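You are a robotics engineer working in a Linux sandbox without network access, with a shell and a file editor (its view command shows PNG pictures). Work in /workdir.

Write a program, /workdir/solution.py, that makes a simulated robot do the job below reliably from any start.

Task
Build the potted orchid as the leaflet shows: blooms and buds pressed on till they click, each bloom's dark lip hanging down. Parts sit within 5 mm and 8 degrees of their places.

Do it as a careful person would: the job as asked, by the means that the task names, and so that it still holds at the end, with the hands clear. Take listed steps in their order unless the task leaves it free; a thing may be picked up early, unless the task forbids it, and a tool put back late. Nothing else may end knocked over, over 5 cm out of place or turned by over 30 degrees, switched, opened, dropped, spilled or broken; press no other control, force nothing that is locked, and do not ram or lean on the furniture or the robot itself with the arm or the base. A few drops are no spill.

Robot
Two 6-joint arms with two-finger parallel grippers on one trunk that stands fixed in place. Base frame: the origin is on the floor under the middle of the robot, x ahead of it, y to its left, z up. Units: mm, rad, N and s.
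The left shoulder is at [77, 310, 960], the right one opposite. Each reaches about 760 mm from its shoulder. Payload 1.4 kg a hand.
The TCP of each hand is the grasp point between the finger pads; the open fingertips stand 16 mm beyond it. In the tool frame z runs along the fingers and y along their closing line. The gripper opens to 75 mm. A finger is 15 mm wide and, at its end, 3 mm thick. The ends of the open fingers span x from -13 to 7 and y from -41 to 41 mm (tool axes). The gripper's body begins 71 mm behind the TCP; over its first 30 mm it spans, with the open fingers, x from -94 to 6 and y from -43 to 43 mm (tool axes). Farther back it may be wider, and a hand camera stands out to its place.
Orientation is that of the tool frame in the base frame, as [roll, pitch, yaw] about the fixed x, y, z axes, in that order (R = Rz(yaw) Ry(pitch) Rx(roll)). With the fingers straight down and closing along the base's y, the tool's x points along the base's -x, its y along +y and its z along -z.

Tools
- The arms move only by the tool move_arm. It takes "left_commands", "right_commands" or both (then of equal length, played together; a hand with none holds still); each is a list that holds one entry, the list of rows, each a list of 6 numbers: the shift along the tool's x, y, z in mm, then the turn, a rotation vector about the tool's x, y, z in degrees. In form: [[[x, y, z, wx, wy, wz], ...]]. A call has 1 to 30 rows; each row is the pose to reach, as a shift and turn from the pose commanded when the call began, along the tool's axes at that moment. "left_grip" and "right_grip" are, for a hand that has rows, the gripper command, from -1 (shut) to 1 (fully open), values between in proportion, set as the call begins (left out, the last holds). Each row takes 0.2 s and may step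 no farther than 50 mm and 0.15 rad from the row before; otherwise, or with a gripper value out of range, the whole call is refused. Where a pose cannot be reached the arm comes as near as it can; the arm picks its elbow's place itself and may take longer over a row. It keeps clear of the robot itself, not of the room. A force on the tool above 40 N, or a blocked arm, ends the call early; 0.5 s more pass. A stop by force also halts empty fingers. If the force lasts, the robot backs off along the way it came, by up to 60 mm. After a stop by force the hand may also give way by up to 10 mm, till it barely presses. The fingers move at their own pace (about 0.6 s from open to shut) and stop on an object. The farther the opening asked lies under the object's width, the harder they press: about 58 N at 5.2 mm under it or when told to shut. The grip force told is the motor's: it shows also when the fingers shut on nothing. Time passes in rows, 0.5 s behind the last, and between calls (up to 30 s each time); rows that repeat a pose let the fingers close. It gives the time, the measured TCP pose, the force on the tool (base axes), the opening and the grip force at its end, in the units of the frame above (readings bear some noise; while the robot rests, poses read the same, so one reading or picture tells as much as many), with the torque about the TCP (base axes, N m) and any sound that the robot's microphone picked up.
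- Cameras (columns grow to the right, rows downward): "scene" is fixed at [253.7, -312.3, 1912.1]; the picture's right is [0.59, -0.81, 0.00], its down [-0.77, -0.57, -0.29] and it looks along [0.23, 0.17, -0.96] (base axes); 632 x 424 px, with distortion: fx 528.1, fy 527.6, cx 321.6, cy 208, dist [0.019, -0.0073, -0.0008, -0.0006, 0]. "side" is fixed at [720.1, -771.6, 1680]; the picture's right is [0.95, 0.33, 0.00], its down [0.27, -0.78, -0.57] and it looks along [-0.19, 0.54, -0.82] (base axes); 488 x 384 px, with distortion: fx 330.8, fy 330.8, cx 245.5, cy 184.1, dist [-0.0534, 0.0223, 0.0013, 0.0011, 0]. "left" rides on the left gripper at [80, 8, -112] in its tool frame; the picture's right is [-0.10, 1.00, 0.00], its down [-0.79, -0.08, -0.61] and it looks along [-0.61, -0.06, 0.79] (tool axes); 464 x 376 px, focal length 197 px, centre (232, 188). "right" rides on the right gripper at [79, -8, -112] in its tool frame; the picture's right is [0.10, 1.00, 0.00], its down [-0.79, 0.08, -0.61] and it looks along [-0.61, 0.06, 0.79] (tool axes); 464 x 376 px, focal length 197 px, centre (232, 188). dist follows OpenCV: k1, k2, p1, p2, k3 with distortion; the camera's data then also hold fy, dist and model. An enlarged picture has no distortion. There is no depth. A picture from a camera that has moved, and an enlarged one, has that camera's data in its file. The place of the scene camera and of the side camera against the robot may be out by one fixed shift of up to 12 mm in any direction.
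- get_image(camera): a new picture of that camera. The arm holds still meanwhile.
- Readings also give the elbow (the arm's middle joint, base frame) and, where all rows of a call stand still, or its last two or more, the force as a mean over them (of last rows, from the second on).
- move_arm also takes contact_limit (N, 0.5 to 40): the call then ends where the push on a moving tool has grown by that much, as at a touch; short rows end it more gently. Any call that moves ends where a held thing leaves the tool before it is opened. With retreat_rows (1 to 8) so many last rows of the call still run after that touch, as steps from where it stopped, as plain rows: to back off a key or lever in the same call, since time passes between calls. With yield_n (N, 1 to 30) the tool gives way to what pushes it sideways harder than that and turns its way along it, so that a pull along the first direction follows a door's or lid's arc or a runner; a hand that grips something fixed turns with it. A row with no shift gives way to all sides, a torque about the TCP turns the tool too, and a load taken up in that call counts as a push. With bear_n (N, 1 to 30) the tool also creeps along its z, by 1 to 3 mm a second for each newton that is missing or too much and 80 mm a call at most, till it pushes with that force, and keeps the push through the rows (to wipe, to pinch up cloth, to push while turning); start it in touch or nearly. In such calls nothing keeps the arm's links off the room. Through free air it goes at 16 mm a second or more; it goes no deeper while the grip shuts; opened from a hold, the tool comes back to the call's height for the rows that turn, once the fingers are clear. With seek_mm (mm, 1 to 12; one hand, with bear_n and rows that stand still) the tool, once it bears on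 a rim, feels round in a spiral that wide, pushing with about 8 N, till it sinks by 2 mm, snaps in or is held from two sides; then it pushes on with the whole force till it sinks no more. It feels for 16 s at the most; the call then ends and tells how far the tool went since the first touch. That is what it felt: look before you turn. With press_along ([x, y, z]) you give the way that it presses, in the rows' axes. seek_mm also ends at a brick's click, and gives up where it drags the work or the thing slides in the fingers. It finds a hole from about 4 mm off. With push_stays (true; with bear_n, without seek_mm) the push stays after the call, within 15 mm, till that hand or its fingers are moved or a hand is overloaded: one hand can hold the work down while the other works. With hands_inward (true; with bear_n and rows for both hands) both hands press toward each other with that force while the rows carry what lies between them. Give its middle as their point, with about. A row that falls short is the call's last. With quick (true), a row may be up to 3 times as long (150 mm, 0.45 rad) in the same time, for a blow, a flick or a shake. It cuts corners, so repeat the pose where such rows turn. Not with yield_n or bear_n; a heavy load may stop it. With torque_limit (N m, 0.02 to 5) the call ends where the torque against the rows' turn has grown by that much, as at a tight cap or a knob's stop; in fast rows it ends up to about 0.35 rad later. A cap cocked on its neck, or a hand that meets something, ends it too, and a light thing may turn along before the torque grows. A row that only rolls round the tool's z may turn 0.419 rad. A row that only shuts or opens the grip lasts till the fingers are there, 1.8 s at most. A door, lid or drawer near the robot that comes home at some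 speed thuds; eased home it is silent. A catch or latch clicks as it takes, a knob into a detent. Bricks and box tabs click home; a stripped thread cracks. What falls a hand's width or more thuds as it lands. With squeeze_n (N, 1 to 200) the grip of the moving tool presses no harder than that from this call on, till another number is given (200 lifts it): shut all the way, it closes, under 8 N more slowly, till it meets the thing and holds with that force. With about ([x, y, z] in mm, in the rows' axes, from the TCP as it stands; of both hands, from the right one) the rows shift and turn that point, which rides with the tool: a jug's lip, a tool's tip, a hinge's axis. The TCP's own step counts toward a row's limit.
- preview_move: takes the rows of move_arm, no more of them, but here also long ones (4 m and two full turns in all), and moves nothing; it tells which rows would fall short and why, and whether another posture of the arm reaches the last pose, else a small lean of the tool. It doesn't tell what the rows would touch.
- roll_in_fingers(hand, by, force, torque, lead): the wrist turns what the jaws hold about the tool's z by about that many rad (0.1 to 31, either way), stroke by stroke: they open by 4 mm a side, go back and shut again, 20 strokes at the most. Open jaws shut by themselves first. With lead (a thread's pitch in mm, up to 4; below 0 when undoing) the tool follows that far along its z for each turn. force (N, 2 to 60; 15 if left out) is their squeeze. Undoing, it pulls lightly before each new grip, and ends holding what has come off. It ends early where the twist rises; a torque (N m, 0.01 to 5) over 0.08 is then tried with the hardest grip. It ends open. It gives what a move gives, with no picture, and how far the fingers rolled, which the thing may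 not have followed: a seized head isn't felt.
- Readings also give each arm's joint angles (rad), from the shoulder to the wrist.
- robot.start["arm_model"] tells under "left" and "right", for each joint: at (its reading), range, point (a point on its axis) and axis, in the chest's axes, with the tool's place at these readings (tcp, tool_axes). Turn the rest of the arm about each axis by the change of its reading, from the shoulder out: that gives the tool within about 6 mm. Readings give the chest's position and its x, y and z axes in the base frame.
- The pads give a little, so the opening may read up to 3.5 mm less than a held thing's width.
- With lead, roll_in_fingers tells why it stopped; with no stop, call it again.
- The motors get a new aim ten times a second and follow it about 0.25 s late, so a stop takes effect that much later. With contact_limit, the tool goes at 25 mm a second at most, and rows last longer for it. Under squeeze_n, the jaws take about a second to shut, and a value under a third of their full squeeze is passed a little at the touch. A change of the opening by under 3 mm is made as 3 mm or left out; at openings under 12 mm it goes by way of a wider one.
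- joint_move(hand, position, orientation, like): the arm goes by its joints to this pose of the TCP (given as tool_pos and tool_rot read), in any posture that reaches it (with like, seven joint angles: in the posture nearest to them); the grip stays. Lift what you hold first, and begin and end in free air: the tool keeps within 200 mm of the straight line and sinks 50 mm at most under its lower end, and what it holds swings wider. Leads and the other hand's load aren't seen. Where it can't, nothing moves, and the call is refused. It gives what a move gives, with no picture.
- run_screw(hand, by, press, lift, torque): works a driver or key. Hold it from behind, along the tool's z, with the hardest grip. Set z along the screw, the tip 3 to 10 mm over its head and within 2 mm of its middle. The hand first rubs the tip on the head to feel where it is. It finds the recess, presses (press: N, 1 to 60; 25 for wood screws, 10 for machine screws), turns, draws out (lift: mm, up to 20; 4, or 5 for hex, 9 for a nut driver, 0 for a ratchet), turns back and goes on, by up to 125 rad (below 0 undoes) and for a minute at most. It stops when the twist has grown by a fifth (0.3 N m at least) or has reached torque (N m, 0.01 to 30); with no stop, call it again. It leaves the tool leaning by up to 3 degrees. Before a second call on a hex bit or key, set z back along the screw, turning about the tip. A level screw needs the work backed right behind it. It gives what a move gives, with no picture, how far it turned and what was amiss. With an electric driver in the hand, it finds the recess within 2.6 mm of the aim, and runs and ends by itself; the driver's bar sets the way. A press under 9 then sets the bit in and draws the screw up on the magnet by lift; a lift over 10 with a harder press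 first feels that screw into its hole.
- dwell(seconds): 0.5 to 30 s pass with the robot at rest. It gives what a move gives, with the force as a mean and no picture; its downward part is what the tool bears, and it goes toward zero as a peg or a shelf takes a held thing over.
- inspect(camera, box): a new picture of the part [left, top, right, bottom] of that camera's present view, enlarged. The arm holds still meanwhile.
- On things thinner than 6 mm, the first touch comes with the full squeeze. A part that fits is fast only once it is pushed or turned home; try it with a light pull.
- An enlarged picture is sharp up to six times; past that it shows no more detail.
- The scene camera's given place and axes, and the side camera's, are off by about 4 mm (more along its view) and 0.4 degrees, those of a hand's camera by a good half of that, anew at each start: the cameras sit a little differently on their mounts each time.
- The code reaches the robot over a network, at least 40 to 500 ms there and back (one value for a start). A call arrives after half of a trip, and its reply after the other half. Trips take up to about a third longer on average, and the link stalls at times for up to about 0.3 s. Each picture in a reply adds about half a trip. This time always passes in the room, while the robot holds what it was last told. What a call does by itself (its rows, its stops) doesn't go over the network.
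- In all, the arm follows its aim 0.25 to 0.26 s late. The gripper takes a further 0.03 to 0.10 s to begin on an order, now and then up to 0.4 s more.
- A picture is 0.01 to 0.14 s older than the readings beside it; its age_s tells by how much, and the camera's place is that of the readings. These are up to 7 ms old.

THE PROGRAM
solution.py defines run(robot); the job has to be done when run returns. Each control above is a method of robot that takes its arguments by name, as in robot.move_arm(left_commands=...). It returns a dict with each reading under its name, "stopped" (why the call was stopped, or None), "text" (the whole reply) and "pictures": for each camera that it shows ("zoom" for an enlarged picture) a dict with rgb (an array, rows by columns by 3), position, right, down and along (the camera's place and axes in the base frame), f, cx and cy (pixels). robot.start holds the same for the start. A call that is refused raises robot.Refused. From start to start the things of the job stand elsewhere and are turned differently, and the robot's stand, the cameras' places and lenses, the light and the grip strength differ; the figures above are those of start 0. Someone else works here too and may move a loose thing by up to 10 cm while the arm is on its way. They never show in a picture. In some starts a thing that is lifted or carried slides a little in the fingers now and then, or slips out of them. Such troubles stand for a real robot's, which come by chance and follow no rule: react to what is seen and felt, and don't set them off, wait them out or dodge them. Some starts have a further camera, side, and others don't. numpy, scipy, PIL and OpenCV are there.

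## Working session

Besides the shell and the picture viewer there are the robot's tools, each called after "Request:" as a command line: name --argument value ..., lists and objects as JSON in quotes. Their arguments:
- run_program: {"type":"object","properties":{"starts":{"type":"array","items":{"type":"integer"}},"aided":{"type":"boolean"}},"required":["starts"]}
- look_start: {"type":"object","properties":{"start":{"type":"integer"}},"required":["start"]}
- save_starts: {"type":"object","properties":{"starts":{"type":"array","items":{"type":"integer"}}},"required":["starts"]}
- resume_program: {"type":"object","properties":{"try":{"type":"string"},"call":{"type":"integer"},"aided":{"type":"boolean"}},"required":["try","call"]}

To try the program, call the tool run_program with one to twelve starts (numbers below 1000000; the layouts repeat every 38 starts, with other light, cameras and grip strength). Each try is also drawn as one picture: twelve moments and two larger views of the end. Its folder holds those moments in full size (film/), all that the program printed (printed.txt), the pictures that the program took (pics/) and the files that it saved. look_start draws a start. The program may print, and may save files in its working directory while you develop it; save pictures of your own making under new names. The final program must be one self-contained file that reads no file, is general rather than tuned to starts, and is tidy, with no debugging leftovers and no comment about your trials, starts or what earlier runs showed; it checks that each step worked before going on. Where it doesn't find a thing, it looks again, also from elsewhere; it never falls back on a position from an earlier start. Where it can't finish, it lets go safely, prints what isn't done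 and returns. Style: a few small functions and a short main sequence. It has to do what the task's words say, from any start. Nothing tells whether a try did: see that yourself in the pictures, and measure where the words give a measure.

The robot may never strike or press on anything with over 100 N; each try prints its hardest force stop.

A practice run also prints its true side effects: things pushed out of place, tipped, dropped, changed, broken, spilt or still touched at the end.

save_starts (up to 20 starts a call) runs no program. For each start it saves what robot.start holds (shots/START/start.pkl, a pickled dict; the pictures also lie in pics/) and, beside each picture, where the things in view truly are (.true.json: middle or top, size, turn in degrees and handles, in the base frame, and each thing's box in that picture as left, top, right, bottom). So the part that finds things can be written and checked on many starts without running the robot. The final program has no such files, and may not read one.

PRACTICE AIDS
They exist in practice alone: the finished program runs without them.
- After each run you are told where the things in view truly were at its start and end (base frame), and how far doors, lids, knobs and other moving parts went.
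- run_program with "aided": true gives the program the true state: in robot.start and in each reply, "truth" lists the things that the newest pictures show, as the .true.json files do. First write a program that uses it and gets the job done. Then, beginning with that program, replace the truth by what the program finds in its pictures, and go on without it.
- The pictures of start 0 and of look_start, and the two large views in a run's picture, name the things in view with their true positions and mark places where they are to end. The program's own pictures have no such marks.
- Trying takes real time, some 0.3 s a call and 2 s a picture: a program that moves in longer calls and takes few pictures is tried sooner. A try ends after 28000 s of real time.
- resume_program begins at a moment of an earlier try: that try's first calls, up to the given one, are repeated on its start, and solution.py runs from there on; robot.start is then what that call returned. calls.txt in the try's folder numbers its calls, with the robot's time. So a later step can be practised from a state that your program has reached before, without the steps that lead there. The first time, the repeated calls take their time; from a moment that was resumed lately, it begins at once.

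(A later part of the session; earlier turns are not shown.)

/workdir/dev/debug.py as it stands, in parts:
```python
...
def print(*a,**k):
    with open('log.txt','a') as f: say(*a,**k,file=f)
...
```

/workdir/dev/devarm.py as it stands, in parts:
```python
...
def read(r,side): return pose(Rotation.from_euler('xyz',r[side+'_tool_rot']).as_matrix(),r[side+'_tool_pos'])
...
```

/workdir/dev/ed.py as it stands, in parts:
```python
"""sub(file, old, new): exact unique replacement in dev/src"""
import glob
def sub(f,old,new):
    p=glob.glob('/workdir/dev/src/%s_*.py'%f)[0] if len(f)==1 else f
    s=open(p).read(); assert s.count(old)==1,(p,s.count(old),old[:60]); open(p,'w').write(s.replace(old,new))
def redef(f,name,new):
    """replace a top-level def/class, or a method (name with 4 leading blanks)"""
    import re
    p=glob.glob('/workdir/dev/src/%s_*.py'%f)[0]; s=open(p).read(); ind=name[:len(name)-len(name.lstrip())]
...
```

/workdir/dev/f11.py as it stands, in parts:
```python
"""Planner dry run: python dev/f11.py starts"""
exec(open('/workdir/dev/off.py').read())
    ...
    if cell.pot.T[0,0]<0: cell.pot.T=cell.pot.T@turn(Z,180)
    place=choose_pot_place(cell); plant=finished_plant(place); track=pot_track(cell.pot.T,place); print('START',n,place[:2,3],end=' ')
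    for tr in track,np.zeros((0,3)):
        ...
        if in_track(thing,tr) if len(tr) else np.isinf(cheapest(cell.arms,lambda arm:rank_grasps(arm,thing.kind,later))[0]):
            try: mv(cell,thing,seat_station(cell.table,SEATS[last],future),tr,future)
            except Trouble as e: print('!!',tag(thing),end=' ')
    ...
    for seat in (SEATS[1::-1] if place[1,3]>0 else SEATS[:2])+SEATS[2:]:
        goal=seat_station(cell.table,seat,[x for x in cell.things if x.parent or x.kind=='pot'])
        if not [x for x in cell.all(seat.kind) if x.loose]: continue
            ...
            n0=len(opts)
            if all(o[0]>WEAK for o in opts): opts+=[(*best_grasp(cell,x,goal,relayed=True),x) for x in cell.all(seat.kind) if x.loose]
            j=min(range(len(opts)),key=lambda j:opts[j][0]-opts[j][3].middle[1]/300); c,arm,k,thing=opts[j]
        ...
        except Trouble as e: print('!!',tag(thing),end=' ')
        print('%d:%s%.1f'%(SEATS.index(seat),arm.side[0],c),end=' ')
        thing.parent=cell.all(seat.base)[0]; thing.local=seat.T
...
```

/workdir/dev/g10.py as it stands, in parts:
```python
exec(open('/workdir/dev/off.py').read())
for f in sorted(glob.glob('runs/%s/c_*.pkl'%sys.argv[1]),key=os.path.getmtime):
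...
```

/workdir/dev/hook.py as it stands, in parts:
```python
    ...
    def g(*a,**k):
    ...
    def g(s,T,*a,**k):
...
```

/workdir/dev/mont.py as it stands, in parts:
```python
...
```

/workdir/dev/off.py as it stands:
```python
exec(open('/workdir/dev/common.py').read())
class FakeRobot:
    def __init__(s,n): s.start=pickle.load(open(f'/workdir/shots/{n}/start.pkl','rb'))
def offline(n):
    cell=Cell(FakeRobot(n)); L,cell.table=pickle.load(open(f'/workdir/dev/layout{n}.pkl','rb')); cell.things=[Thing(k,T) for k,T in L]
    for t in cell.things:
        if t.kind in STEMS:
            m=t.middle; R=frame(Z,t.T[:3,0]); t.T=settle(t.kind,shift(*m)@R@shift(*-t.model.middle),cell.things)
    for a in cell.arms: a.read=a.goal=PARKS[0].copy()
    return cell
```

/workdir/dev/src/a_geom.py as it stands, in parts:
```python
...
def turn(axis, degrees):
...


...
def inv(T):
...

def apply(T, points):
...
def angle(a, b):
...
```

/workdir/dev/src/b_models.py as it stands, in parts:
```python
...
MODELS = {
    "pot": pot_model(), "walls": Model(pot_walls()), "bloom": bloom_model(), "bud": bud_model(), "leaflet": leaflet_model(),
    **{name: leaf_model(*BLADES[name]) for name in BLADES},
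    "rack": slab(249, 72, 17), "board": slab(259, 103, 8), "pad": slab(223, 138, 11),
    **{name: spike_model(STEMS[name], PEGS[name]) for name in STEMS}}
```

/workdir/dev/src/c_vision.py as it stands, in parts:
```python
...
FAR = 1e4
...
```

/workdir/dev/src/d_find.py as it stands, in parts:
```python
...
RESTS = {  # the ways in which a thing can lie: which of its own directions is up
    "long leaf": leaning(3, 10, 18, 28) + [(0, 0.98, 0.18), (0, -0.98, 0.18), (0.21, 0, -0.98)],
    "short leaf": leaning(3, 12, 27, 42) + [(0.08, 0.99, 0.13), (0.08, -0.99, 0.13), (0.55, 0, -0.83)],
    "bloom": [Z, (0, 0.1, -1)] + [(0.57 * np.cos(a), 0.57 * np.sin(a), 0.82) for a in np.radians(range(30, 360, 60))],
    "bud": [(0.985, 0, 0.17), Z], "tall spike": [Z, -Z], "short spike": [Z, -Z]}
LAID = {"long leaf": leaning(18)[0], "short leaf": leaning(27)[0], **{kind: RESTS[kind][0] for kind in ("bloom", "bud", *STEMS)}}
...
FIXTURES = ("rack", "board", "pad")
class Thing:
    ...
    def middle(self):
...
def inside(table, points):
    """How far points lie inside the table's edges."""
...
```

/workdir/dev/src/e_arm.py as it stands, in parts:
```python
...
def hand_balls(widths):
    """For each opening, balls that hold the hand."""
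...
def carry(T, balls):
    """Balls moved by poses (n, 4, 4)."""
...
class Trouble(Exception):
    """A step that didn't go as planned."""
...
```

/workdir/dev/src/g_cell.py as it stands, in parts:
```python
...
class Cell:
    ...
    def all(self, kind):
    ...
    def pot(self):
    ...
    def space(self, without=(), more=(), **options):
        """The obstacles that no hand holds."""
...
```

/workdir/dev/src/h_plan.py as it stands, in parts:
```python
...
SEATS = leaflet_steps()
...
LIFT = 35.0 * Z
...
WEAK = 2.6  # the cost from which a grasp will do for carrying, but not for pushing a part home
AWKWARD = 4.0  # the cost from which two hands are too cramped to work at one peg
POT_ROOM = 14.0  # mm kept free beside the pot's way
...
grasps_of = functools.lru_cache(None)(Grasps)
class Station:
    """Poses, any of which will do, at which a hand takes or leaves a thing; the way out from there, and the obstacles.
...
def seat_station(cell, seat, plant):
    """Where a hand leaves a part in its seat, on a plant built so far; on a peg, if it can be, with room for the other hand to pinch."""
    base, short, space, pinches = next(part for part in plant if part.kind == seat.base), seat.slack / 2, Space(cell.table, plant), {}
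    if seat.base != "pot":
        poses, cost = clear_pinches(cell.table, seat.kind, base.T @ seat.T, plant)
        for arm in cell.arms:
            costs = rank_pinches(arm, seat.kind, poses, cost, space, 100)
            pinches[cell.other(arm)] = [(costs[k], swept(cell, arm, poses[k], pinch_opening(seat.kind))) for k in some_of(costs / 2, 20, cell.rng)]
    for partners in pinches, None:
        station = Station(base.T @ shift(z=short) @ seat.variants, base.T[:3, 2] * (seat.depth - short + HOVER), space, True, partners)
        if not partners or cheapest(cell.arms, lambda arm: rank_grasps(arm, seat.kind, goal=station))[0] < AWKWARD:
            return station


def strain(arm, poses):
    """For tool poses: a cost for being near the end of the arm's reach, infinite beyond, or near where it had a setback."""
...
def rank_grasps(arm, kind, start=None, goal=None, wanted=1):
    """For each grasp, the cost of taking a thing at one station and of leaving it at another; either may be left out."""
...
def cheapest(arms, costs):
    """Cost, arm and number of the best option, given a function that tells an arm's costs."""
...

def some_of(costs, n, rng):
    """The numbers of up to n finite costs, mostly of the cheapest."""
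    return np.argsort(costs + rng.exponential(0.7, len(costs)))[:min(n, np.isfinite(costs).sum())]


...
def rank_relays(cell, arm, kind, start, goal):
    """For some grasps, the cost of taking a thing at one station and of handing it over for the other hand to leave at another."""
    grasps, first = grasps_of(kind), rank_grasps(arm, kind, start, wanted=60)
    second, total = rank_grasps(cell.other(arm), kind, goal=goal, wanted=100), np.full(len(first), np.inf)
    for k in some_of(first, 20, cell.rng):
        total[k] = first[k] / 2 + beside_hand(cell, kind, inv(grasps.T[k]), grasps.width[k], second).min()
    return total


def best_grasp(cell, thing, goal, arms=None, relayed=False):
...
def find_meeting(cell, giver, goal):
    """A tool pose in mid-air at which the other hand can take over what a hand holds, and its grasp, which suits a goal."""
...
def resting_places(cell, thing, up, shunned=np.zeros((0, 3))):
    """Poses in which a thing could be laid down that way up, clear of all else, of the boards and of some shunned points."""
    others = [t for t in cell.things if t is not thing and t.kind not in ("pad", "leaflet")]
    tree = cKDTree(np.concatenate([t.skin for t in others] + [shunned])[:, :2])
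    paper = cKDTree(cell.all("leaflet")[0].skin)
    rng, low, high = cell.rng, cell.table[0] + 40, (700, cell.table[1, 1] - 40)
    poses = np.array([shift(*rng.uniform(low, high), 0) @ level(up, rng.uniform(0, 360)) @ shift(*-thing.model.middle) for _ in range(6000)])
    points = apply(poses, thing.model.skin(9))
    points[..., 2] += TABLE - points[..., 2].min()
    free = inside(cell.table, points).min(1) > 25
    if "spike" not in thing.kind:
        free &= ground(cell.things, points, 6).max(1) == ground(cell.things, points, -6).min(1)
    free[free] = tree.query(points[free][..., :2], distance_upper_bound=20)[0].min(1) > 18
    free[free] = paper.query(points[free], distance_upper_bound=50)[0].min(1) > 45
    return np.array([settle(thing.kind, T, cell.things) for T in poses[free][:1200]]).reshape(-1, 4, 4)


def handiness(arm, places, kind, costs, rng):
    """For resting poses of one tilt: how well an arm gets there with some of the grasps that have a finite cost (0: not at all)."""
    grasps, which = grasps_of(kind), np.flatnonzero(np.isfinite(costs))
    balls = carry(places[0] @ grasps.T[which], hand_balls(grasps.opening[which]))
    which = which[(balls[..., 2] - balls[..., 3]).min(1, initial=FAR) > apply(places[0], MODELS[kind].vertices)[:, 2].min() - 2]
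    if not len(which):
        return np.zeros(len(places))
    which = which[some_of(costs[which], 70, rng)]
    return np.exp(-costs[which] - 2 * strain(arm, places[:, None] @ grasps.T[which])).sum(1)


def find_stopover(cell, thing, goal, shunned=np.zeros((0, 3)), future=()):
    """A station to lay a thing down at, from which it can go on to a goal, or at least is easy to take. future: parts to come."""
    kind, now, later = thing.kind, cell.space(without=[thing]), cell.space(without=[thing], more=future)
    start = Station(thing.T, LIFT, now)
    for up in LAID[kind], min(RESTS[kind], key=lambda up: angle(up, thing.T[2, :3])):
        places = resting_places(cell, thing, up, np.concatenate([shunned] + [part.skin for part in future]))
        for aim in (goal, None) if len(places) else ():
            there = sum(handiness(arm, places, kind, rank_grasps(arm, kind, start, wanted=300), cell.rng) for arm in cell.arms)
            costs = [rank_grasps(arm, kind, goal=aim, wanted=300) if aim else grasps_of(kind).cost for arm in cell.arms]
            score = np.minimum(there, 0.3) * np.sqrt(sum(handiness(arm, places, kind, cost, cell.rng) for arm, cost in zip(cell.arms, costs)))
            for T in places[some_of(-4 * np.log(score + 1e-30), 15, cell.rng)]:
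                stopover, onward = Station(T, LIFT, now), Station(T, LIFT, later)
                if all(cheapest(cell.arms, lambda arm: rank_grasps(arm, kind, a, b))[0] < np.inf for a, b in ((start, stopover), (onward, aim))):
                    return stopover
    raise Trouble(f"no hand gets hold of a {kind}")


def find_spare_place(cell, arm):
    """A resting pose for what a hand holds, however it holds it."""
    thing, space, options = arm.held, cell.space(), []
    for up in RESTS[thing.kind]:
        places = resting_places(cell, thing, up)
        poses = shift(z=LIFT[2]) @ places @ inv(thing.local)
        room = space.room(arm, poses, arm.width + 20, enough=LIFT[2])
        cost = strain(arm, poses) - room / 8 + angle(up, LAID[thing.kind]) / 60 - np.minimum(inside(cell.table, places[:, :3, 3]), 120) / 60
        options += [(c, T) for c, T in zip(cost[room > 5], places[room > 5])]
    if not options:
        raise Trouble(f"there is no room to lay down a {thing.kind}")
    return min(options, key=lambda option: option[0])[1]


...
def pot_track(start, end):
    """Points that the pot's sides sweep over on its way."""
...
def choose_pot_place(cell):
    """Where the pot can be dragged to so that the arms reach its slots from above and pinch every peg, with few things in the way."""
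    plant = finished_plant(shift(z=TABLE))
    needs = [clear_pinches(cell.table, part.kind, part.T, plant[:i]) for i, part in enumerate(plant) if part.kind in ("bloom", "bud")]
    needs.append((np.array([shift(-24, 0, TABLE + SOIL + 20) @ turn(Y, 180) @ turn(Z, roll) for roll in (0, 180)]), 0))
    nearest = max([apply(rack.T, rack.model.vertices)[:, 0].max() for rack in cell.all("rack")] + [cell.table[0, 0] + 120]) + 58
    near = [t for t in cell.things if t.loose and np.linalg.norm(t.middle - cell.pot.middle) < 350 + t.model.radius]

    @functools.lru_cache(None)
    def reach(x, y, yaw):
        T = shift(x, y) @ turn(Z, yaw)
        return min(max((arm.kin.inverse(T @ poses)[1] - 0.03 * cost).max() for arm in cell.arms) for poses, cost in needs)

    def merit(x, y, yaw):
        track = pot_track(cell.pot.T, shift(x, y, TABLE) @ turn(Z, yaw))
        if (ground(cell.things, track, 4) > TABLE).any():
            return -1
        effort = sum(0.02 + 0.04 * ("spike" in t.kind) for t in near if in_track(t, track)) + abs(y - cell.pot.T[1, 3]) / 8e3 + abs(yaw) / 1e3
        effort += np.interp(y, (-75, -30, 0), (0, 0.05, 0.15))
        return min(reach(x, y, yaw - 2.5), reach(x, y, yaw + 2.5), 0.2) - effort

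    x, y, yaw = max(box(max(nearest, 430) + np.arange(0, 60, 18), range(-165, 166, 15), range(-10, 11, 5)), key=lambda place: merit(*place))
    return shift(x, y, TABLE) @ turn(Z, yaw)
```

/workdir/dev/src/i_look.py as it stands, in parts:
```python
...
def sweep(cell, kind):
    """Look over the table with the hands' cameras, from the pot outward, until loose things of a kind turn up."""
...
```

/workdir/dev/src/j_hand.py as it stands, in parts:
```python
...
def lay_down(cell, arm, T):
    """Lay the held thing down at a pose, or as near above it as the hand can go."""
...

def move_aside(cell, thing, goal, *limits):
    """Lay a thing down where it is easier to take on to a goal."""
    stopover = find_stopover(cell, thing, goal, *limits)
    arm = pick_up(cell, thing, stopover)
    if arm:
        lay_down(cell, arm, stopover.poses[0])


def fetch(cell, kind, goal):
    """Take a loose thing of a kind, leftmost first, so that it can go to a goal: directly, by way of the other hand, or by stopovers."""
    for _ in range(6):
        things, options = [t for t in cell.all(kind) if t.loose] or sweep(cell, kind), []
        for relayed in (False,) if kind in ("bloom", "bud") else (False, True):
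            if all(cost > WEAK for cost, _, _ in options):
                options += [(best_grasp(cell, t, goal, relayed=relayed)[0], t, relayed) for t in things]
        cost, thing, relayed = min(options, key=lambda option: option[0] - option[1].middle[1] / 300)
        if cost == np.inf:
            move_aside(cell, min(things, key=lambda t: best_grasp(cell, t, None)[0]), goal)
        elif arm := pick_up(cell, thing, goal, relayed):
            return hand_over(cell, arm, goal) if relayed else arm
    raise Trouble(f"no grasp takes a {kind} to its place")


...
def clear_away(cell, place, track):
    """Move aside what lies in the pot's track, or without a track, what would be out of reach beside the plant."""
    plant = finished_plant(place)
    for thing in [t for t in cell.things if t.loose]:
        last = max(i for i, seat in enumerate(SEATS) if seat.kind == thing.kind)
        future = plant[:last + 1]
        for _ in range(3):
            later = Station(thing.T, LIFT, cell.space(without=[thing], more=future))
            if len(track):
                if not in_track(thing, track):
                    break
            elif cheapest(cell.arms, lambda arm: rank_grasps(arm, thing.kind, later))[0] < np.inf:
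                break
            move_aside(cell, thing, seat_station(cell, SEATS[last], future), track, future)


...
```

```bash
cd /workdir; python - <<'E'
import sys; sys.path.insert(0,'dev')
from ed import *
sub('h','''            for T in places[some_of(-4 * np.log(score + 1e-30), 15, cell.rng)]:
                stopover, onward = Station(T, LIFT, now), Station(T, LIFT, later)
                if all(cheapest(cell.arms, lambda arm: rank_grasps(arm, kind, a, b))[0] < np.inf for a, b in ((start, stopover), (onward, aim))):
                    return stopover
''','''            options = []
            for T in places[some_of(-4 * np.log(score + 1e-30), 15, cell.rng)]:
                stopover = Station(T, LIFT, now)
                if len(options) < 4 and (cost := easiest(cell, kind, start, stopover) + easiest(cell, kind, Station(T, LIFT, later), aim)) < np.inf:
                    options.append((cost - min(inside(cell.table, T[:3, 3]), 130) / 100, stopover))
            if options:
                return min(options, key=lambda option: option[0])[1]
''')
sub('h','''def some_of(''','''def easiest(cell, kind, start=None, goal=None):
    return cheapest(cell.arms, lambda arm: rank_grasps(arm, kind, start, goal))[0]


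def some_of(''')
sub('h','cheapest(cell.arms, lambda arm: rank_grasps(arm, seat.kind, goal=station))[0] < AWKWARD','easiest(cell, seat.kind, goal=station) < AWKWARD')
sub('j','cheapest(cell.arms, lambda arm: rank_grasps(arm, thing.kind, later))[0] < np.inf','easiest(cell, thing.kind, later) < np.inf')
sub('dev/f11.py','seat_station(cell.table,SEATS[last]','seat_station(cell,SEATS[last]')
sub('dev/f11.py','seat_station(cell.table,seat','seat_station(cell,seat')
sub('dev/f11.py','if all(o[0]>WEAK for o in opts):','if all(o[0]>WEAK for o in opts) and seat.base=="pot":')
sub('dev/f11.py',"print('START',n,place[:2,3],end=' ')","print('START',n,cell.pot.T[:2,3].round(),place[:2,3],end=' ')")
sub('dev/f11.py',"'%d:%s%.1f'%(SEATS.index(seat),arm.side[0],c)","'%d:%s%.1f%s'%(SEATS.index(seat),arm.side[0],c,'*'*(seat.base!='pot' and not goal.pinches))")
E
export OMP_NUM_THREADS=1; (python dev/f11.py 0 1 2 > /tmp/o1 2>&1 & python dev/f11.py 3 4 5 > /tmp/o2 2>&1; wait); cat /tmp/o1 /tmp/o2
```

```text
START 0 [633. -43.] [ 524.42 -150.  ] [lle(472,-90) r0.0>553,-407] [sle(452,-157) r0.6>413,-538] | [bbl(519,-245) r2.7>574,52] [bbl(659,-160) r1.4>542,-501] | 0:r0.3 1:r1.4 2:r0.6 [sle(487,-25) r2.6>405,-536] 3:r2.0 4:l2.1 5:l0.4 6:l0.3 7:l0.1 8:l0.4 9:l1.5 10:l1.0 11:l1.1 [ssp(748,-425) r1.9>625,-367] 12:r2.0 [bbl(432,-376) r1.6>391,177] 13:l0.5 14:l2.8 15:r0.7* 16:r3.6 [bbl(542,-501) r0.8>389,205] 17:l1.8 [bbu(490,-514) r0.3>398,134] 18:l4.2 time 88
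START 1 [621.  76.] [ 522.79 -105.  ] [ssp(625,-285) r1.5>521,-377] [lle(472,-32) l0.6>563,331] [sle(539,-103) r1.0>554,-317] [sle(511,25) r0.0>405,-517] | [bbl(693,-39) r2.7>623,-395] | 0:r0.3 [lle(563,331) l0.1>439,490] [lle(439,490) l0.1>584,362] [lle(584,362) l0.0>564,387] [lle(564,387) l0.0>426,481] 1:linf 2:r0.3 3:r4.3 {tsp(506,80) 855.0 a106 0s}4:l2.4 5:l1.1 6:l0.1 7:l0.8 8:l0.5 9:l1.2 10:l0.9 11:l1.1 12:r1.7 13:l2.0 [bbl(371,-392) r0.0>412,-479] [bbl(412,-479) r0.0>422,-475] [bbl(422,-475) r0.0>426,-472] [bbl(426,-472) r0.0>439,-507] 14:linf [bbl(394,-292) l2.3>442,491] 15:l0.1 [bbl(578,-499) r0.6>461,-469] 16:r2.5 [bbl(623,-395) r0.6>401,-539] [bbl(401,-539) r0.0>438,-466] [bbl(438,-466) r0.0>433,-478] [bbl(433,-478) r0.0>406,-513] 17:linf [bbu(504,-513) r0.3>389,167] 18:l2.9 time 123
START 2 [487.  -3.] [437.88 -75.  ] [bbl(530,-116) r1.4>485,135] [lle(387,-65) l2.9>436,498] | | 0:r2.6 [lle(436,498) l3.4>475,488] [lle(475,488) l0.3>530,-63] 1:r2.9 {sle(588,-171) 824.0 a72 0s}2:r2.9 [sle(364,21) r2.6>399,-525] 3:r0.3 {tsp(444,-290) 838.0 a102 0s}4:l2.4 5:l0.9 6:l1.0 7:l0.8 8:l0.5 9:l1.4 10:l0.7 11:l1.6 {ssp(359,143) 876.0 a66 1s}12:r2.8 [bbl(339,-477) r0.0>351,-467] [bbl(351,-467) r0.0>412,-490] [bbl(412,-490) r0.0>396,-494] [bbl(396,-494) r0.2>459,-380] 13:linf [bbl(342,-258) l0.9>483,357] 14:l0.8 15:l4.2 16:l1.1 [bbl(309,-338) l2.6>496,140] 17:l0.0 time 102
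START 3 [576. -94.] [ 489.5 -120. ] [lle(425,-88) r0.8>495,-472] [sle(405,-150) r2.6>390,-511] | | 0:r0.3 1:r0.5 {sle(425,-4) 865.0 a96 0s}2:l3.0 3:r0.8 4:l1.5 5:l0.4 6:l0.0 7:l0.5 8:l0.4 9:r0.7 10:r0.1 11:l0.6 12:r2.8 [bbl(422,-580) r0.6>422,121] 13:l0.5 [bbl(459,-288) r0.7>434,116] 14:l0.4 [bbl(507,-566) r0.6>420,119] 15:l0.1 [bbl(578,38) l1.7>343,361] 16:l0.6 [bbl(673,43) l1.4>399,118] 17:l0.7 [bbu(334,-384) r0.3>382,123] 18:l3.8 time 85
START 4 [593. 111.] [470. -75.] [bbl(519,-27) l0.6>426,476] [ssp(563,-218) r2.2>577,-294] [lle(637,-44) r0.3>348,-448] | [bbl(456,-170) r0.8>520,108] | 0:r0.3 [lle(419,153) r3.7>569,-450] 1:r2.6 2:l0.3 [sle(400,86) r2.6>342,-411] 3:r0.8 {tsp(488,25) 917.0 a103 0s}4:l2.7 5:l1.1 6:l0.6 7:l0.9 8:l0.7 9:l0.9 10:l0.6 11:l0.5 12:r1.3 13:l0.5 14:l1.0 [bbl(321,-318) l1.5>420,426] 15:l0.3 16:r2.8 [bbl(460,-243) r1.2>467,173] 17:l0.0 [bbu(450,-465) r0.8>423,216] 18:l3.1 time 79
START 5 [473.  44.] [466. -75.] | | {lle(461,71) 839.0 a90 0s}0:l2.6 [lle(328,-23) r2.6>457,-223] 1:r0.4 {sle(305,53) 863.0 a90 0s}2:l2.6 [sle(309,-91) l2.6>356,93] 3:r0.7 4:l1.3 5:l0.9 6:l0.6 7:l1.1 8:l0.7 9:l0.5 10:l0.7 11:l0.6 12:r2.5 13:l2.1 14:l2.3 [bbl(292,-261) l0.8>465,363] 15:l0.2 16:l2.1 [bbl(313,-475) r0.3>362,91] 17:l0.0 18:r4.7 time 69
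```

```bash
cd /workdir; python - <<'E'
import sys; sys.path.insert(0,'dev')
from ed import *
redef('h','find_stopover','''def find_stopover(cell, thing, goal, shunned=np.zeros((0, 3)), future=()):
    """A station to lay a thing down at, and the cost of going on to a goal by way of it. future: parts to come.

    If there is none to go on from, it is one where an arm that suits the goal, or else any, can take the thing easily.
    """
    kind, now, later = thing.kind, cell.space(without=[thing]), cell.space(without=[thing], more=future)
    start, places = Station(thing.T, LIFT, now), {}
    onward, anyhow = {arm: rank_grasps(arm, kind, goal=goal, wanted=300) for arm in cell.arms}, dict.fromkeys(cell.arms, grasps_of(kind).cost)
    nearer = {arm: anyhow[arm] for arm in cell.arms if np.isfinite(onward[arm]).any()}
    for aim, takers in (goal, onward), (None, nearer), (None, anyhow):
        for up in dict.fromkeys([tuple(LAID[kind]), tuple(min(RESTS[kind], key=lambda up: angle(up, thing.T[2, :3])))]):
            if up not in places:
                poses = resting_places(cell, thing, up, np.concatenate([shunned] + [part.skin for part in future]))
                places[up] = poses, handiness(poses, kind, {arm: rank_grasps(arm, kind, start, wanted=300) for arm in cell.arms}, cell.rng)
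            poses, there = places[up]
            score, options = np.minimum(there, 0.3) * np.sqrt(handiness(poses, kind, takers, cell.rng)), []
            for T in poses[some_of(np.where(score > 0, -4 * np.log(score + 1e-30), np.inf), 30, cell.rng)]:
                if len(options) < 4:
                    stopover = Station(T, LIFT, now)
                    cost = easiest(takers, kind, Station(T, LIFT, later), aim) + easiest(cell.arms, kind, start, stopover) / 2
                    options += [(cost + max(1 - inside(cell.table, T[:3, 3]) / 130, 0), stopover)] if cost < np.inf else []
            if options:
                cost, stopover = min(options, key=lambda option: option[0])
                return cost if aim else 20.0 if takers is nearer else 40.0, stopover
    return np.inf, None
''')
redef('h','handiness','''def handiness(places, kind, costs, rng):
    """For resting poses of one tilt: how well some arms get there with the grasps that have a finite cost for them (0: not at all)."""
    grasps, total = grasps_of(kind), np.zeros(len(places))
    for arm in costs if len(places) else ():
        which = np.flatnonzero(np.isfinite(costs[arm]))
        balls = carry(places[0] @ grasps.T[which], hand_balls(grasps.opening[which]))
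        which = which[(balls[..., 2] - balls[..., 3]).min(1, initial=FAR) > apply(places[0], MODELS[kind].vertices)[:, 2].min() - 2]
        if len(which):
            which = which[some_of(costs[arm][which], 70, rng)]
            total += np.exp(-costs[arm][which] - 2 * strain(arm, places[:, None] @ grasps.T[which])).sum(1)
    return total
''')
redef('h','easiest','''def easiest(arms, kind, start=None, goal=None):
    return min(rank_grasps(arm, kind, start, goal).min() for arm in arms)
''')
sub('h','easiest(cell, seat.kind, goal=station)','easiest(cell.arms, seat.kind, goal=station)')
sub('j','easiest(cell, thing.kind, later)','easiest(cell.arms, thing.kind, later)')
sub('h','''rank_grasps(arm, kind, start, wanted=60)''','''rank_grasps(arm, kind, start, wanted=400)''')
sub('h','''some_of(first, 20, cell.rng)''','''some_of(first / 3, 30, cell.rng)''')
sub('h','''AWKWARD = 4.0''','''DETOUR = 1.6  # the cost of laying a thing down on its way
AWKWARD = 4.0''')
redef('j','move_aside','''def move_aside(cell, thing, stopover):
    if stopover is None:
        raise Trouble(f"no hand gets hold of a {thing.kind}")
    arm = pick_up(cell, thing, stopover)
    if arm:
        lay_down(cell, arm, stopover.poses[0])
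''')
sub('j','''            move_aside(cell, thing, seat_station(cell, SEATS[last], future), track, future)''','''            move_aside(cell, thing, find_stopover(cell, thing, seat_station(cell, SEATS[last], future), track, future)[1])''')
redef('j','fetch','''def fetch(cell, kind, goal):
    """Take a loose thing of a kind so that it can go to a goal, and return the arm."""
    for detours in range(5):
        thing, way = choose_way(cell, [t for t in cell.all(kind) if t.loose] or sweep(cell, kind), goal, DETOUR * (1 + 2 * detours))
        if way not in (DIRECT, RELAYED):
            move_aside(cell, thing, way)
        elif arm := pick_up(cell, thing, goal, way is RELAYED):
            return hand_over(cell, arm, goal) if way is RELAYED else arm
    raise Trouble(f"no grasp takes a {kind} to its place")
''')
sub('h','''def find_spare_place(''','''def choose_way(cell, things, goal, detour):
    """One of some things, rather a left one, and its way to a goal: direct, relayed by the other hand, or over a stopover."""
    def best():
        return min(options, key=lambda option: option[0] - option[1].middle[1] / 300)

    kind, options = things[0].kind, [(best_grasp(cell, thing, goal)[0], thing, DIRECT) for thing in things]
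    fair = easiest(cell.arms, kind, goal=goal) + detour + 0.5
    if best()[0] > fair and kind not in ("bloom", "bud"):
        options += [(best_grasp(cell, thing, goal, relayed=True)[0], thing, RELAYED) for thing in things]
    for thing in sorted(things, key=lambda thing: best_grasp(cell, thing, None)[0] - thing.middle[1] / 300)[:3] if best()[0] > fair else ():
        cost, stopover = find_stopover(cell, thing, goal)
        options.insert(0, (cost + detour, thing, stopover))
        if best()[0] < fair + 2:
            break
    return best()[1:]


def find_spare_place(''')
sub('h','''DETOUR = 1.6''','''DIRECT, RELAYED = "direct", "relayed"
DETOUR = 1.6''')
E
cat > dev/f11.py <<'E'
"""Planner dry run: python dev/f11.py starts"""
exec(open('/workdir/dev/off.py').read())
def tag(t): return '%s(%.0f,%.0f)'%(t.kind.split()[0][0]+t.kind.split()[-1][:2],*t.middle[:2])
def move_aside(cell,thing,st):
    if st is None: raise Trouble('nohold')
    c,arm,k=best_grasp(cell,thing,st)
    print('[%s %s%.1f>%.0f,%.0f]'%(tag(thing),arm.side[0],c,*apply(st.poses[0],thing.model.middle)[:2]),end=' '); thing.T=st.poses[0]
def pick_up(cell,thing,goal,relayed):
    c,arm,k=best_grasp(cell,thing,goal,relayed=relayed); g=grasps_of(thing.kind)
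    if c==np.inf: print('!lost',end=''); return None
    arm.held=thing; thing.parent=arm; thing.local=inv(g.T[k]); arm.width=g.width[k]; print('%s%.1f'%(arm.side[0],c),end=''); return arm
def hand_over(cell,arm,goal):
    try: T,k2=find_meeting(cell,arm,goal); print('{a%.0f}'%angle(inv(arm.held.local)[:3,2],grasps_of(arm.held.kind).T[k2][:3,2]),end='')
    except Trouble: print('!!meet',end='')
    return arm
for n in map(int,sys.argv[1:]):
    cell=offline(n); t0=time.time()
    if cell.pot.T[0,0]<0: cell.pot.T=cell.pot.T@turn(Z,180)
    place=choose_pot_place(cell); track=pot_track(cell.pot.T,place); print('START',n,cell.pot.T[:2,3].round(),place[:2,3].round(),end=' ')
    for tr in track,np.zeros((0,3)):
      try: clear_away(cell,place,tr)
      except Trouble as e: print('!!',e,end=' ')
      cell.pot.T=place; print('|',end=' ')
    for seat in (SEATS[1::-1] if place[1,3]>0 else SEATS[:2])+SEATS[2:]:
        goal=seat_station(cell,seat,[x for x in cell.things if x.parent or x.kind=='pot'])
        loose=[x for x in cell.all(seat.kind) if x.loose]
        if not loose: continue
        print(' %d%s:'%(SEATS.index(seat),'*'*(seat.base!='pot' and not goal.pinches)),end='')
        try: arm=fetch(cell,seat.kind,goal); thing=arm.held; arm.held=None; arm.width=75
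        except Trouble as e: print('!!',e,end=' '); thing=loose[0]
        thing.parent=cell.all(seat.base)[0]; thing.local=seat.T
    print(' time %.0f'%(time.time()-t0),flush=True)
E
export OMP_NUM_THREADS=1; (python dev/f11.py 0 1 2 > /tmp/o1 2>&1 & python dev/f11.py 3 4 5 > /tmp/o2 2>&1; wait); cat /tmp/o1 /tmp/o2
```

```text
START 0 [633. -43.] [ 524. -150.] [lle(472,-90) r0.0>553,-407] [sle(452,-157) r0.6>413,-538] | [bbl(519,-245) r2.7>574,52] [bbl(659,-160) r1.4>542,-501] |  0:r0.3 1:r1.4 2:r0.6 3:[sle(487,-25) r2.6>412,-537] r2.0 4:l2.1 5:l0.4 6:l0.3 7:l0.1 8:l0.5 9:l1.2 10:l0.9 11:l1.1 12:[ssp(748,-425) r1.9>627,-394] r1.6 13:[bbl(574,52) l0.7>471,427] l0.5 14:[bbl(400,-324) r1.0>393,110] l1.0 15*:r0.8 16:[bbl(542,-501) r0.6>391,126] l1.0 17:[bbl(469,-590) r2.0>393,113] [bbl(393,113) l0.0>398,374] l1.8 18*:r0.5 time 104
START 1 [621.  76.] [ 523. -105.] [ssp(625,-285) r1.5>521,-377] [lle(472,-32) r2.9>547,-276] [sle(539,-103) r1.3>410,-516] [sle(511,25) r0.0>662,-318] | [bbl(693,-39) r4.0>575,139] |  0:r0.3 1:r1.5 2:r0.3 3:r3.6 4:l2.5{a84} 5:l1.1 6:l0.1 7:l0.5 8:l0.4 9:l1.2 10:l0.6 11:l1.1 12:r1.7 13:l2.0 14:[bbl(575,139) l0.5>417,495] l0.4 15:[bbl(394,-292) l2.3>428,460] l0.1 16:r2.9 17:[bbl(578,-499) r0.6>457,-480] [bbl(457,-480) r0.0>410,-474] [bbl(410,-474) r0.0>429,-467] [bbl(429,-467) r0.0>440,-482] [bbl(440,-482) r0.0>417,-485] !! no grasp takes a bloom to its place  18:[bbu(504,-513) r0.3>386,203] l2.8 time 89
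START 2 [487.  -3.] [438. -75.] [bbl(530,-116) r1.4>485,135] [lle(387,-65) r2.9>409,-528] | |  0:r2.6 1:[lle(409,-528) r0.3>453,-527] [lle(453,-527) r3.0>534,-515] [lle(534,-515) r0.3>434,-499] r0.1 2:r2.9{a72} 3:[sle(364,21) r2.6>458,-498] r0.3 4:l2.4{a71} 5:l0.9 6:l0.8 7:l0.8 8:l0.5 9:l1.3 10:l1.1 11:l1.6 12:r2.6{a107} 13:[bbl(556,116) l0.5>453,468] l0.5 14:[bbl(342,-258) l0.9>464,474] l0.8 15:[bbl(351,-185) l0.6>476,228] l0.1 16:[bbl(309,-338) l2.9>479,257] l0.2 17:[bbl(339,-477) r0.0>378,-499] [bbl(378,-499) r0.3>460,-351] [bbl(460,-351) r0.0>395,-484] [bbl(395,-484) r0.0>361,-484] [bbl(361,-484) r0.0>352,-476] !! no grasp takes a bloom to its place  time 130
START 3 [576. -94.] [ 489. -120.] [lle(425,-88) r0.8>495,-472] [sle(405,-150) r2.6>390,-511] | |  0:r0.3 1:r0.5 2:l3.0{a96} 3:r0.8 4:l1.5 5:l0.4 6:l0.0 7:l0.5 8:l0.6 9:r0.7 10:r0.1 11:l0.6 12:r2.9{a63} 13:[bbl(578,38) l1.7>355,478] l0.5 14:[bbl(459,-288) r0.7>432,116] l0.4 15:[bbl(673,43) l1.4>498,457] l0.1 16:[bbl(422,-580) r0.6>445,112] l0.6 17:[bbl(507,-566) r0.6>424,119] l0.7 18:[bbu(334,-384) r1.2>394,124] l3.7 time 98
START 4 [593. 111.] [470. -75.] [bbl(519,-27) l0.6>426,476] [ssp(563,-218) r2.2>577,-294] [lle(637,-44) r0.3>348,-448] | [bbl(456,-170) r0.8>520,108] |  0:r0.3 1:[lle(419,153) r2.0>564,-435] r1.5 2:l0.3 3:[sle(400,86) r3.3>369,-479] r0.8 4:l2.7{a93} 5:l1.1 6:l0.5 7:l1.1 8:l0.7 9:l0.9 10:l0.6 11:l0.5 12:r1.3 13:l0.5 14:l1.0 15:[bbl(386,-248) l0.9>451,327] l0.1 16:l2.2 17:[bbl(460,-243) r1.2>409,230] l0.1 18:[bbu(450,-465) r1.0>423,261] l2.9 time 71
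START 5 [473.  44.] [466. -75.] | |  0:[lle(329,113) r1.3>400,-434] r0.3 1:[lle(328,-23) r2.6>451,-227] r0.4 2:l2.6{a90} 3:[sle(309,-91) l2.6>377,86] r0.7 4:l1.3 5:l0.8 6:l0.6 7:l1.1 8:l0.7 9:l0.5 10:l0.7 11:l0.6 12:r2.5 13:l2.1 14:l2.3 15:[bbl(292,-261) r1.1>386,128] l0.3 16:l1.9 17:[bbl(313,-475) r0.6>382,131] l0.1 18:[bbu(242,-372) r0.3>403,-420] r1.4 time 77
```

```bash
cd /workdir; python dev/g8.py /tmp/m.png 1 2 >/dev/null 2>&1; python dev/mont.py /tmp/m2.png 2 1.0 shots/1/pics/000_scene.png shots/2/pics/000_scene.png; python - <<'E'
from PIL import Image
a=Image.open('/tmp/m.png').convert('RGB');b=Image.open('/tmp/m2.png').convert('RGB');print(a.size,b.size)
c=Image.new('RGB',(max(a.width,b.width),a.height+b.height));c.paste(a,(0,0));c.paste(b,(0,a.height));c.save('/tmp/m.png')
E
```

```text
(1680, 330) (1264, 424)
```

View /tmp/m.png

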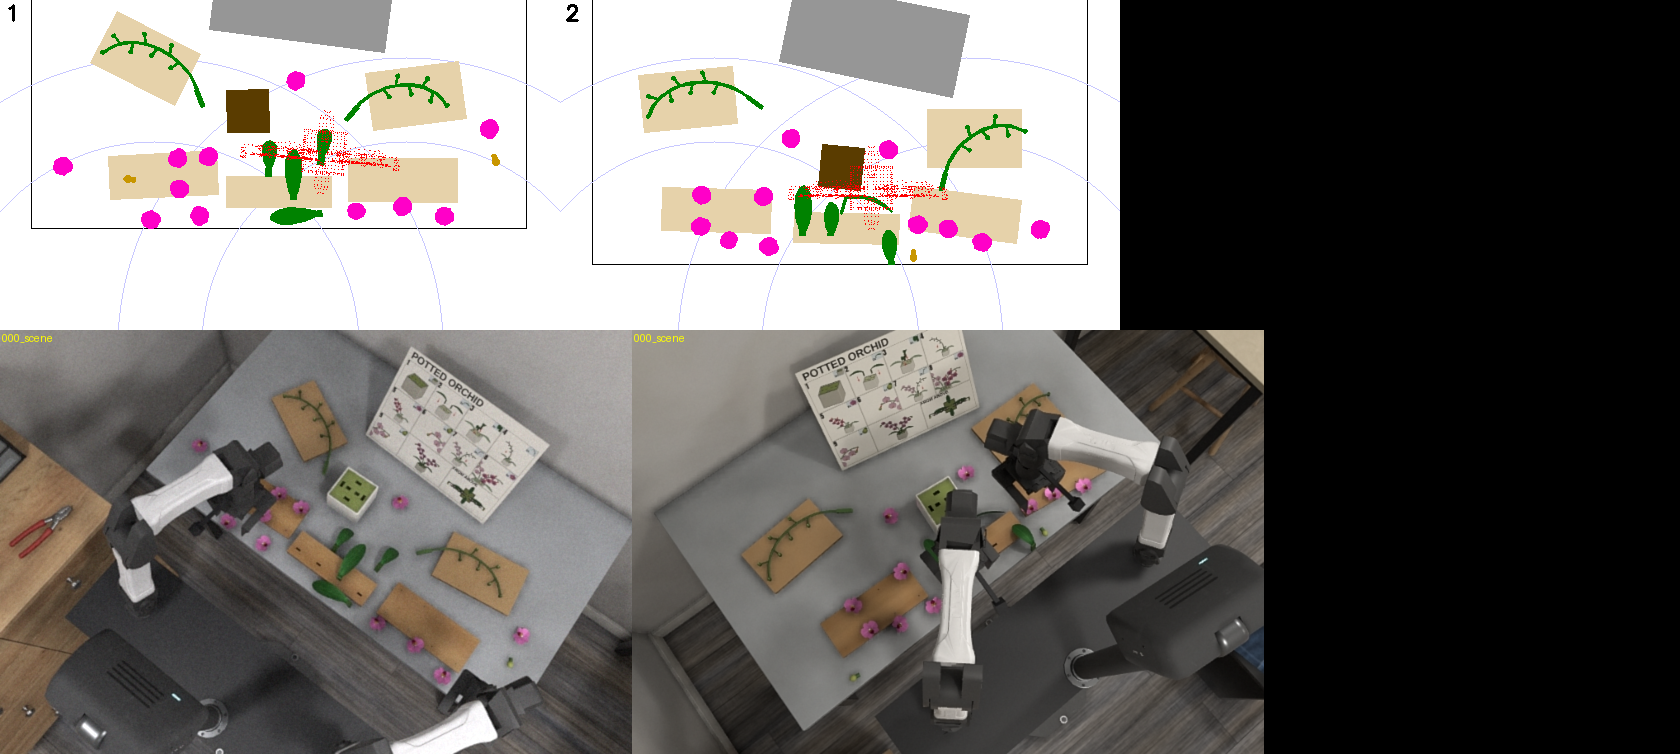

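```bash
cd /workdir; python dev/mont.py /tmp/m.png 2 0.8 runs/037_start9/f0378.jpg runs/037_start9/f0462.jpg runs/037_start9/f0534.jpg runs/037_start9/f0470.jpg; sed -n '/^def ground/,/^def along_sight/p' dev/src/d_find.py | head -60; grep -n "FIXTURES" dev/src/*.py | cut -c1-200
```

```text
def ground(things, points, margin=0.0):
    """The height of the table, or of what lies flat on it, under points."""
    height = np.full(points.shape[:-1], TABLE)
    for thing in things:
        if thing.kind in FIXTURES:
            size, local = thing.model.vertices.max(0), apply(inv(thing.T), points)
            over = (np.abs(local[..., 0]) < size[0] + margin) & (np.abs(local[..., 1]) < size[1] + margin)
            height[over] = np.maximum(height[over], TABLE + size[2])
    return height


def settle(kind, T, things):
    """The pose lowered or raised until the thing rests on what is under it."""
    points = apply(T, MODELS[kind].vertices)
    if kind == "pot" or kind in FIXTURES:
        return shift(z=TABLE - T[2, 3]) @ T
    if "leaf" in kind and T[2, 2] > 0.995 and ground(things, T[None, :3, 3])[0] > TABLE + 14:
        return shift(z=TABLE + 3 - T[2, 3]) @ T
    if "leaf" in kind:
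        points = points[points[:, 2] < points[:, 2].min() + 4]
        return shift(z=ground(things, points).min() - points[:, 2].min()) @ T
    if "spike" in kind:
        return shift(z=ground(things, points).max() - points[:, 2].min()) @ T
    return shift(z=ground(things, T[None, :3, 3])[0] - points[:, 2].min()) @ T


def along_sight(view, kind, T, things):
dev/src/d_find.py:18:FIXTURES = ("rack", "board", "pad")
dev/src/d_find.py:62:        if thing.kind in FIXTURES:
dev/src/d_find.py:72:    if kind == "pot" or kind in FIXTURES:
dev/src/d_find.py:140:            part = view.crop(apply(T, model.middle), model.radius + 15, 1 if kind in FIXTURES else 3)
dev/src/d_find.py:171:        if thing.kind not in FIXTURES:
dev/src/f_space.py:31:        self.flat += [(inv(t.T), t.model.vertices.min(0), t.model.vertices.max(0)) for t in things if t.kind in FIXTURES]
dev/src/f_space.py:32:        self.trees = [(cKDTree(np.concatenate([np.zeros((1, 3))] + [t.skin for t in things if t.kind not in FIXTURES + ("leaflet",)])), 0)]
dev/src/i_look.py:144:        if all(len(cell.all(kind)) == n for kind, n in COUNTS.items() if not unseen or kind not in FIXTURES):
```

View /tmp/m.png

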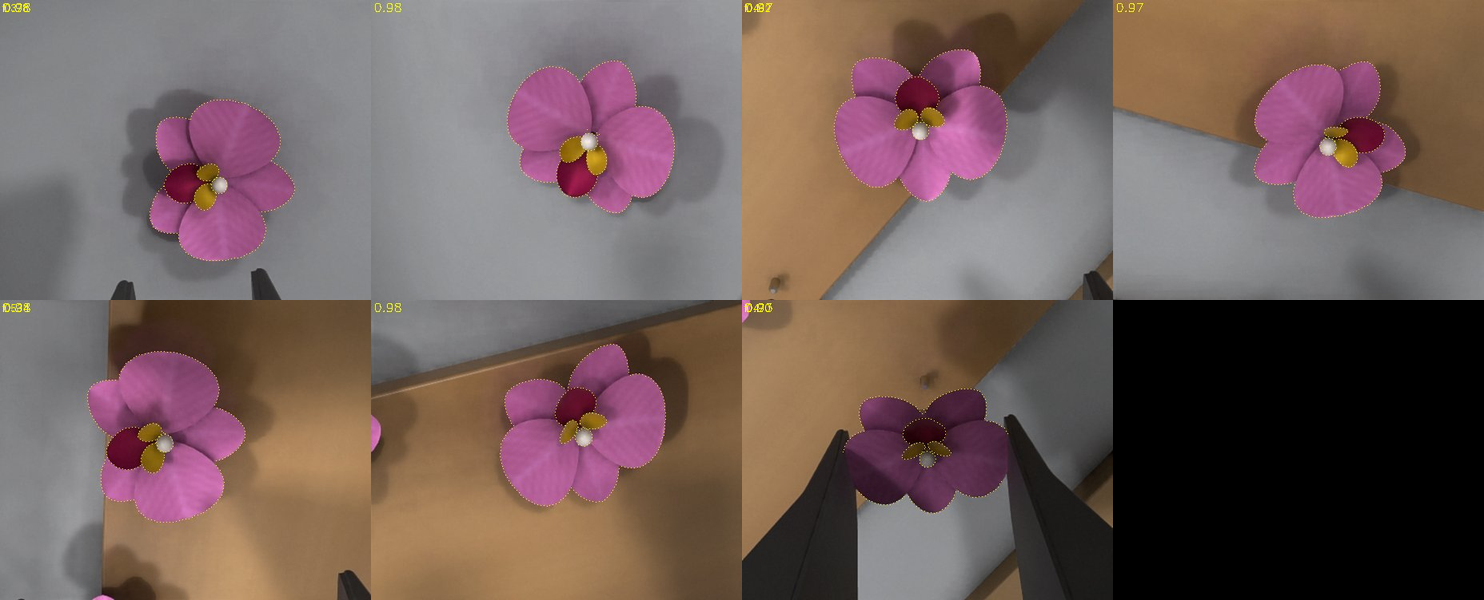

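```bash
cd /workdir; python - <<'E'
import sys; sys.path.insert(0,'dev')
from ed import *
sub('h','''    """Poses in which a thing could be laid down that way up, clear of all else, of the boards and of some shunned points."""
    others = [t for t in cell.things if t is not thing and t.kind not in ("pad", "leaflet")]''','''    """Poses in which a thing could be laid down that way up, clear of all else and of some shunned points. Small things may lie on boards."""
    others = [t for t in cell.things if t is not thing and t.kind not in ("leaflet", "pad") + FIXTURES * (thing.kind in FLOWERS)]''')
sub('h','''kind not in ("bloom", "bud"):''','''kind not in FLOWERS:''')
sub('h','''if part.kind in ("bloom", "bud")]''','''if part.kind in FLOWERS]''')
sub('d','''FIXTURES = ("rack", "board", "pad")''','''FIXTURES, FLOWERS = ("rack", "board", "pad"), ("bloom", "bud")''')
sub('h','''for _ in range(6000)])''','''for _ in range(8000)])''')
sub('h','''poses[free][:1200]''','''poses[free][:2500]''')
E
export OMP_NUM_THREADS=1; (python dev/f11.py 1 2 6 7 8 > /tmp/o1 2>&1 & python dev/f11.py 9 10 11 12 13 > /tmp/o2 2>&1; wait); cat /tmp/o1 /tmp/o2 | sed 's/bbl/b/g'
```

```text
START 1 [621.  76.] [ 523. -105.] [ssp(625,-285) r1.8>557,-316] [lle(472,-32) r0.5>421,-504] [sle(539,-103) r0.2>656,-481] [sle(511,25) r0.0>673,-386] | [b(693,-39) r2.6>425,35] |  0:r0.3 1:r1.2 2:r0.3 3:[sle(656,-481) r0.0>458,-496] r4.0 4:l2.4{a67} 5:l1.1 6:l0.1 7:l0.6 8:l0.5 9:l0.8 10:l0.6 11:l1.1 12:r1.8 13:l0.8 14:l1.5 15:[b(371,-392) r0.2>423,24] l0.7 16:[b(394,-292) l2.3>467,295] l0.5 17:[b(578,-499) r1.5>479,207] l0.2 18:[bbu(504,-513) r0.3>455,173] l3.8 time 99
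START 2 [487.  -3.] [438. -75.] [b(530,-116) r1.1>394,241] [lle(387,-65) r2.9>399,-514] | |  0:[lle(385,88) r1.3>526,-137] r0.3 1:[lle(399,-514) r4.3>579,-492] [lle(579,-492) r0.1>461,-445] r0.1 2:r3.2{a72} 3:[sle(364,21) r2.6>464,-510] r0.3 4:l2.4{a88} 5:l0.9 6:l0.8 7:l1.0 8:l0.5 9:l1.4 10:l0.7 11:l1.6 12:[ssp(513,-344) r0.5>512,-435] r0.2 13:[b(556,116) l0.5>397,345] l0.5 14:[b(342,-258) r0.9>407,218] l0.8 15:[b(351,-185) l0.6>387,281] l0.1 16:[b(309,-338) r1.3>357,194] l0.2 17:[b(339,-477) r0.2>336,52] l0.0 time 96
START 6 [594. -46.] [ 500. -150.] [b(521,-175) r0.5>353,136] [sle(615,-153) r1.6>478,-545] [sle(480,-23) r0.2>349,-549] | |  0:r1.3 1:[lle(417,60) r2.9>568,-325] r1.3 2:r1.0 3:r0.8 4:l1.6 5:l0.2 6:l0.2 7:l0.2 8:l0.5 9:l0.6 10:l0.6 11:l1.0 12:r1.6 13:[b(530,50) l1.1>436,241] l0.5 14:[b(332,-248) r0.1>380,26] l0.5 15:[b(411,-306) r0.7>438,153] l0.3 16:r2.5 17:[b(353,-378) r0.4>383,39] l1.3 18*:[bbu(312,-301) r0.3>391,-49] r0.4 time 73
START 7 [578. -58.] [ 487. -120.] [b(465,-109) l0.6>478,193] | [b(487,1) l0.6>486,360] |  0:r0.3 1:[lle(379,-40) r3.1>572,-388] r1.6 2:l2.1{a120} 3:[sle(534,116) l0.6>423,21] r1.0 4:l2.3 5:l0.4 6:l0.0 7:l0.5 8:l0.6 9:l0.7 10:r0.4 11:l0.5 12:r1.5 13:l1.1 14:[b(279,-190) l0.5>401,204] l0.4 15:[b(334,-249) l0.8>492,364] l0.1 16:[b(300,-420) r1.2>441,109] l0.5 17:[b(308,-531) r0.0>337,41] l0.8 18:[bbu(270,-70) r0.3>390,158] l5.1 time 85
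START 8 [595. -50.] [ 489. -120.] [b(555,-163) r1.3>410,214] [lle(437,-64) r0.8>504,-246] [sle(417,-132) r0.8>386,-519] | |  0:r0.7 1:r0.4 2:r1.0 3:r0.8 4:l2.6{a107} 5:l0.5 6:l0.0 7:l1.0 8:l0.6 9:l1.1 10:l0.7 11:l1.3 12:r2.6 13:[b(587,109) l1.4>411,187] l0.5 14:[b(319,-223) l1.1>410,198] l0.4 15:[b(368,-364) r0.3>388,46] l1.3 16:[b(478,-573) r0.5>394,58] l0.5 time 74
START 9 [506. -87.] [ 484. -105.] | |  0:l2.6{a90} 1:[lle(323,-85) r2.6>491,-396] r0.4 2:r2.6{a90} 3:[sle(215,-118) r2.9>420,-357] r0.8 4:l0.9 5:l0.7 6:l0.4 7:l0.6 8:l0.6 9:r0.8 10:r0.7 11:r2.3 12:[ssp(542,-377) r1.3>343,-468] r0.2 13:l1.9 14:[b(262,-353) r0.3>351,-8] l0.6 15:[b(395,-149) r0.8>298,203] l0.3 16:[b(433,-540) r0.1>291,120] l0.6 time 102
START 10 [520.  22.] [430. -75.] [ssp(478,-224) r1.0>509,-325] | |  0:l2.6{a90} 1:[lle(334,22) r2.6>253,-389] r0.0 2:r0.8 3:[sle(551,193) r3.2>530,-329] r0.3 4:l2.5{a113} 5:l0.9 6:l0.8 7:l0.8 8:l0.7 9:l1.7 10:r0.1 11:l0.3 12:r0.2 13:[b(233,-154) l1.1>470,218] l0.5 14:[b(372,-190) l2.1>360,342] l0.8 15:[b(427,-452) r0.0>298,31] l0.1 16:[b(345,-452) r0.0>295,71] l0.3 18:r1.2 time 72
START 11 [615.  48.] [486. -45.] [b(472,-58) l0.5>519,336] [lle(432,24) l2.6>517,464] | [b(673,-58) r2.3>396,-181] |  0:[lle(517,464) l0.3>551,77] r0.3 1:[lle(432,159) r2.5>406,-449] r0.9 2:r2.0{a134} 3:[sle(411,92) r2.6>443,-459] r2.2 4:l2.1{a71} 5:l2.3 6:l0.8 7:l0.8 8:l0.5 9:l0.5 10:l0.6 11:l1.0 12:r2.2 13:[b(575,143) l0.6>504,372] l2.8 14:r2.9 15:[b(396,-181) l0.9>436,443] l0.4 16:l1.7 17:[b(505,-453) r0.4>386,103] l0.0 18:r1.4 time 90
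START 12 [562.  37.] [466. -75.] [b(520,-85) l1.9>385,436] | |  0:r1.5 1:r1.8 2:l3.8{a66} 3:[sle(354,-60) r2.6>416,-445] r0.7 4:l1.7 5:l0.8 6:l0.6 7:l0.9 8:l0.5 9:l0.5 10:l0.8 11:l0.6 12:r2.3 13:[b(331,-126) l0.5>369,329] l0.5 14:[b(435,68) l1.3>413,245] l0.4 15:[b(323,-216) r0.6>398,158] l0.3 16:[b(316,-315) r1.2>406,244] l0.3 17:[b(345,-475) r0.0>323,59] l0.0 18:r1.4 time 79
START 13 [519.  26.] [450. -75.] [b(487,-106) l1.1>512,359] [lle(358,-40) r0.0>343,-496] | |  0:r1.2 1:r1.8 2:l3.0{a72} 3:[sle(342,-106) r2.6>353,-475] r0.5 4:l1.8 5:l1.0 6:l0.7 7:l0.9 8:l0.7 9:l1.1 10:l0.6 11:l0.5 12:r2.4 13:l0.5 14:l2.3 15:[b(353,-279) r1.1>398,223] l0.2 16:[b(314,-341) r0.6>316,145] l0.3 17:[b(421,-489) r0.0>314,19] l0.0 18:r1.1 time 72
```

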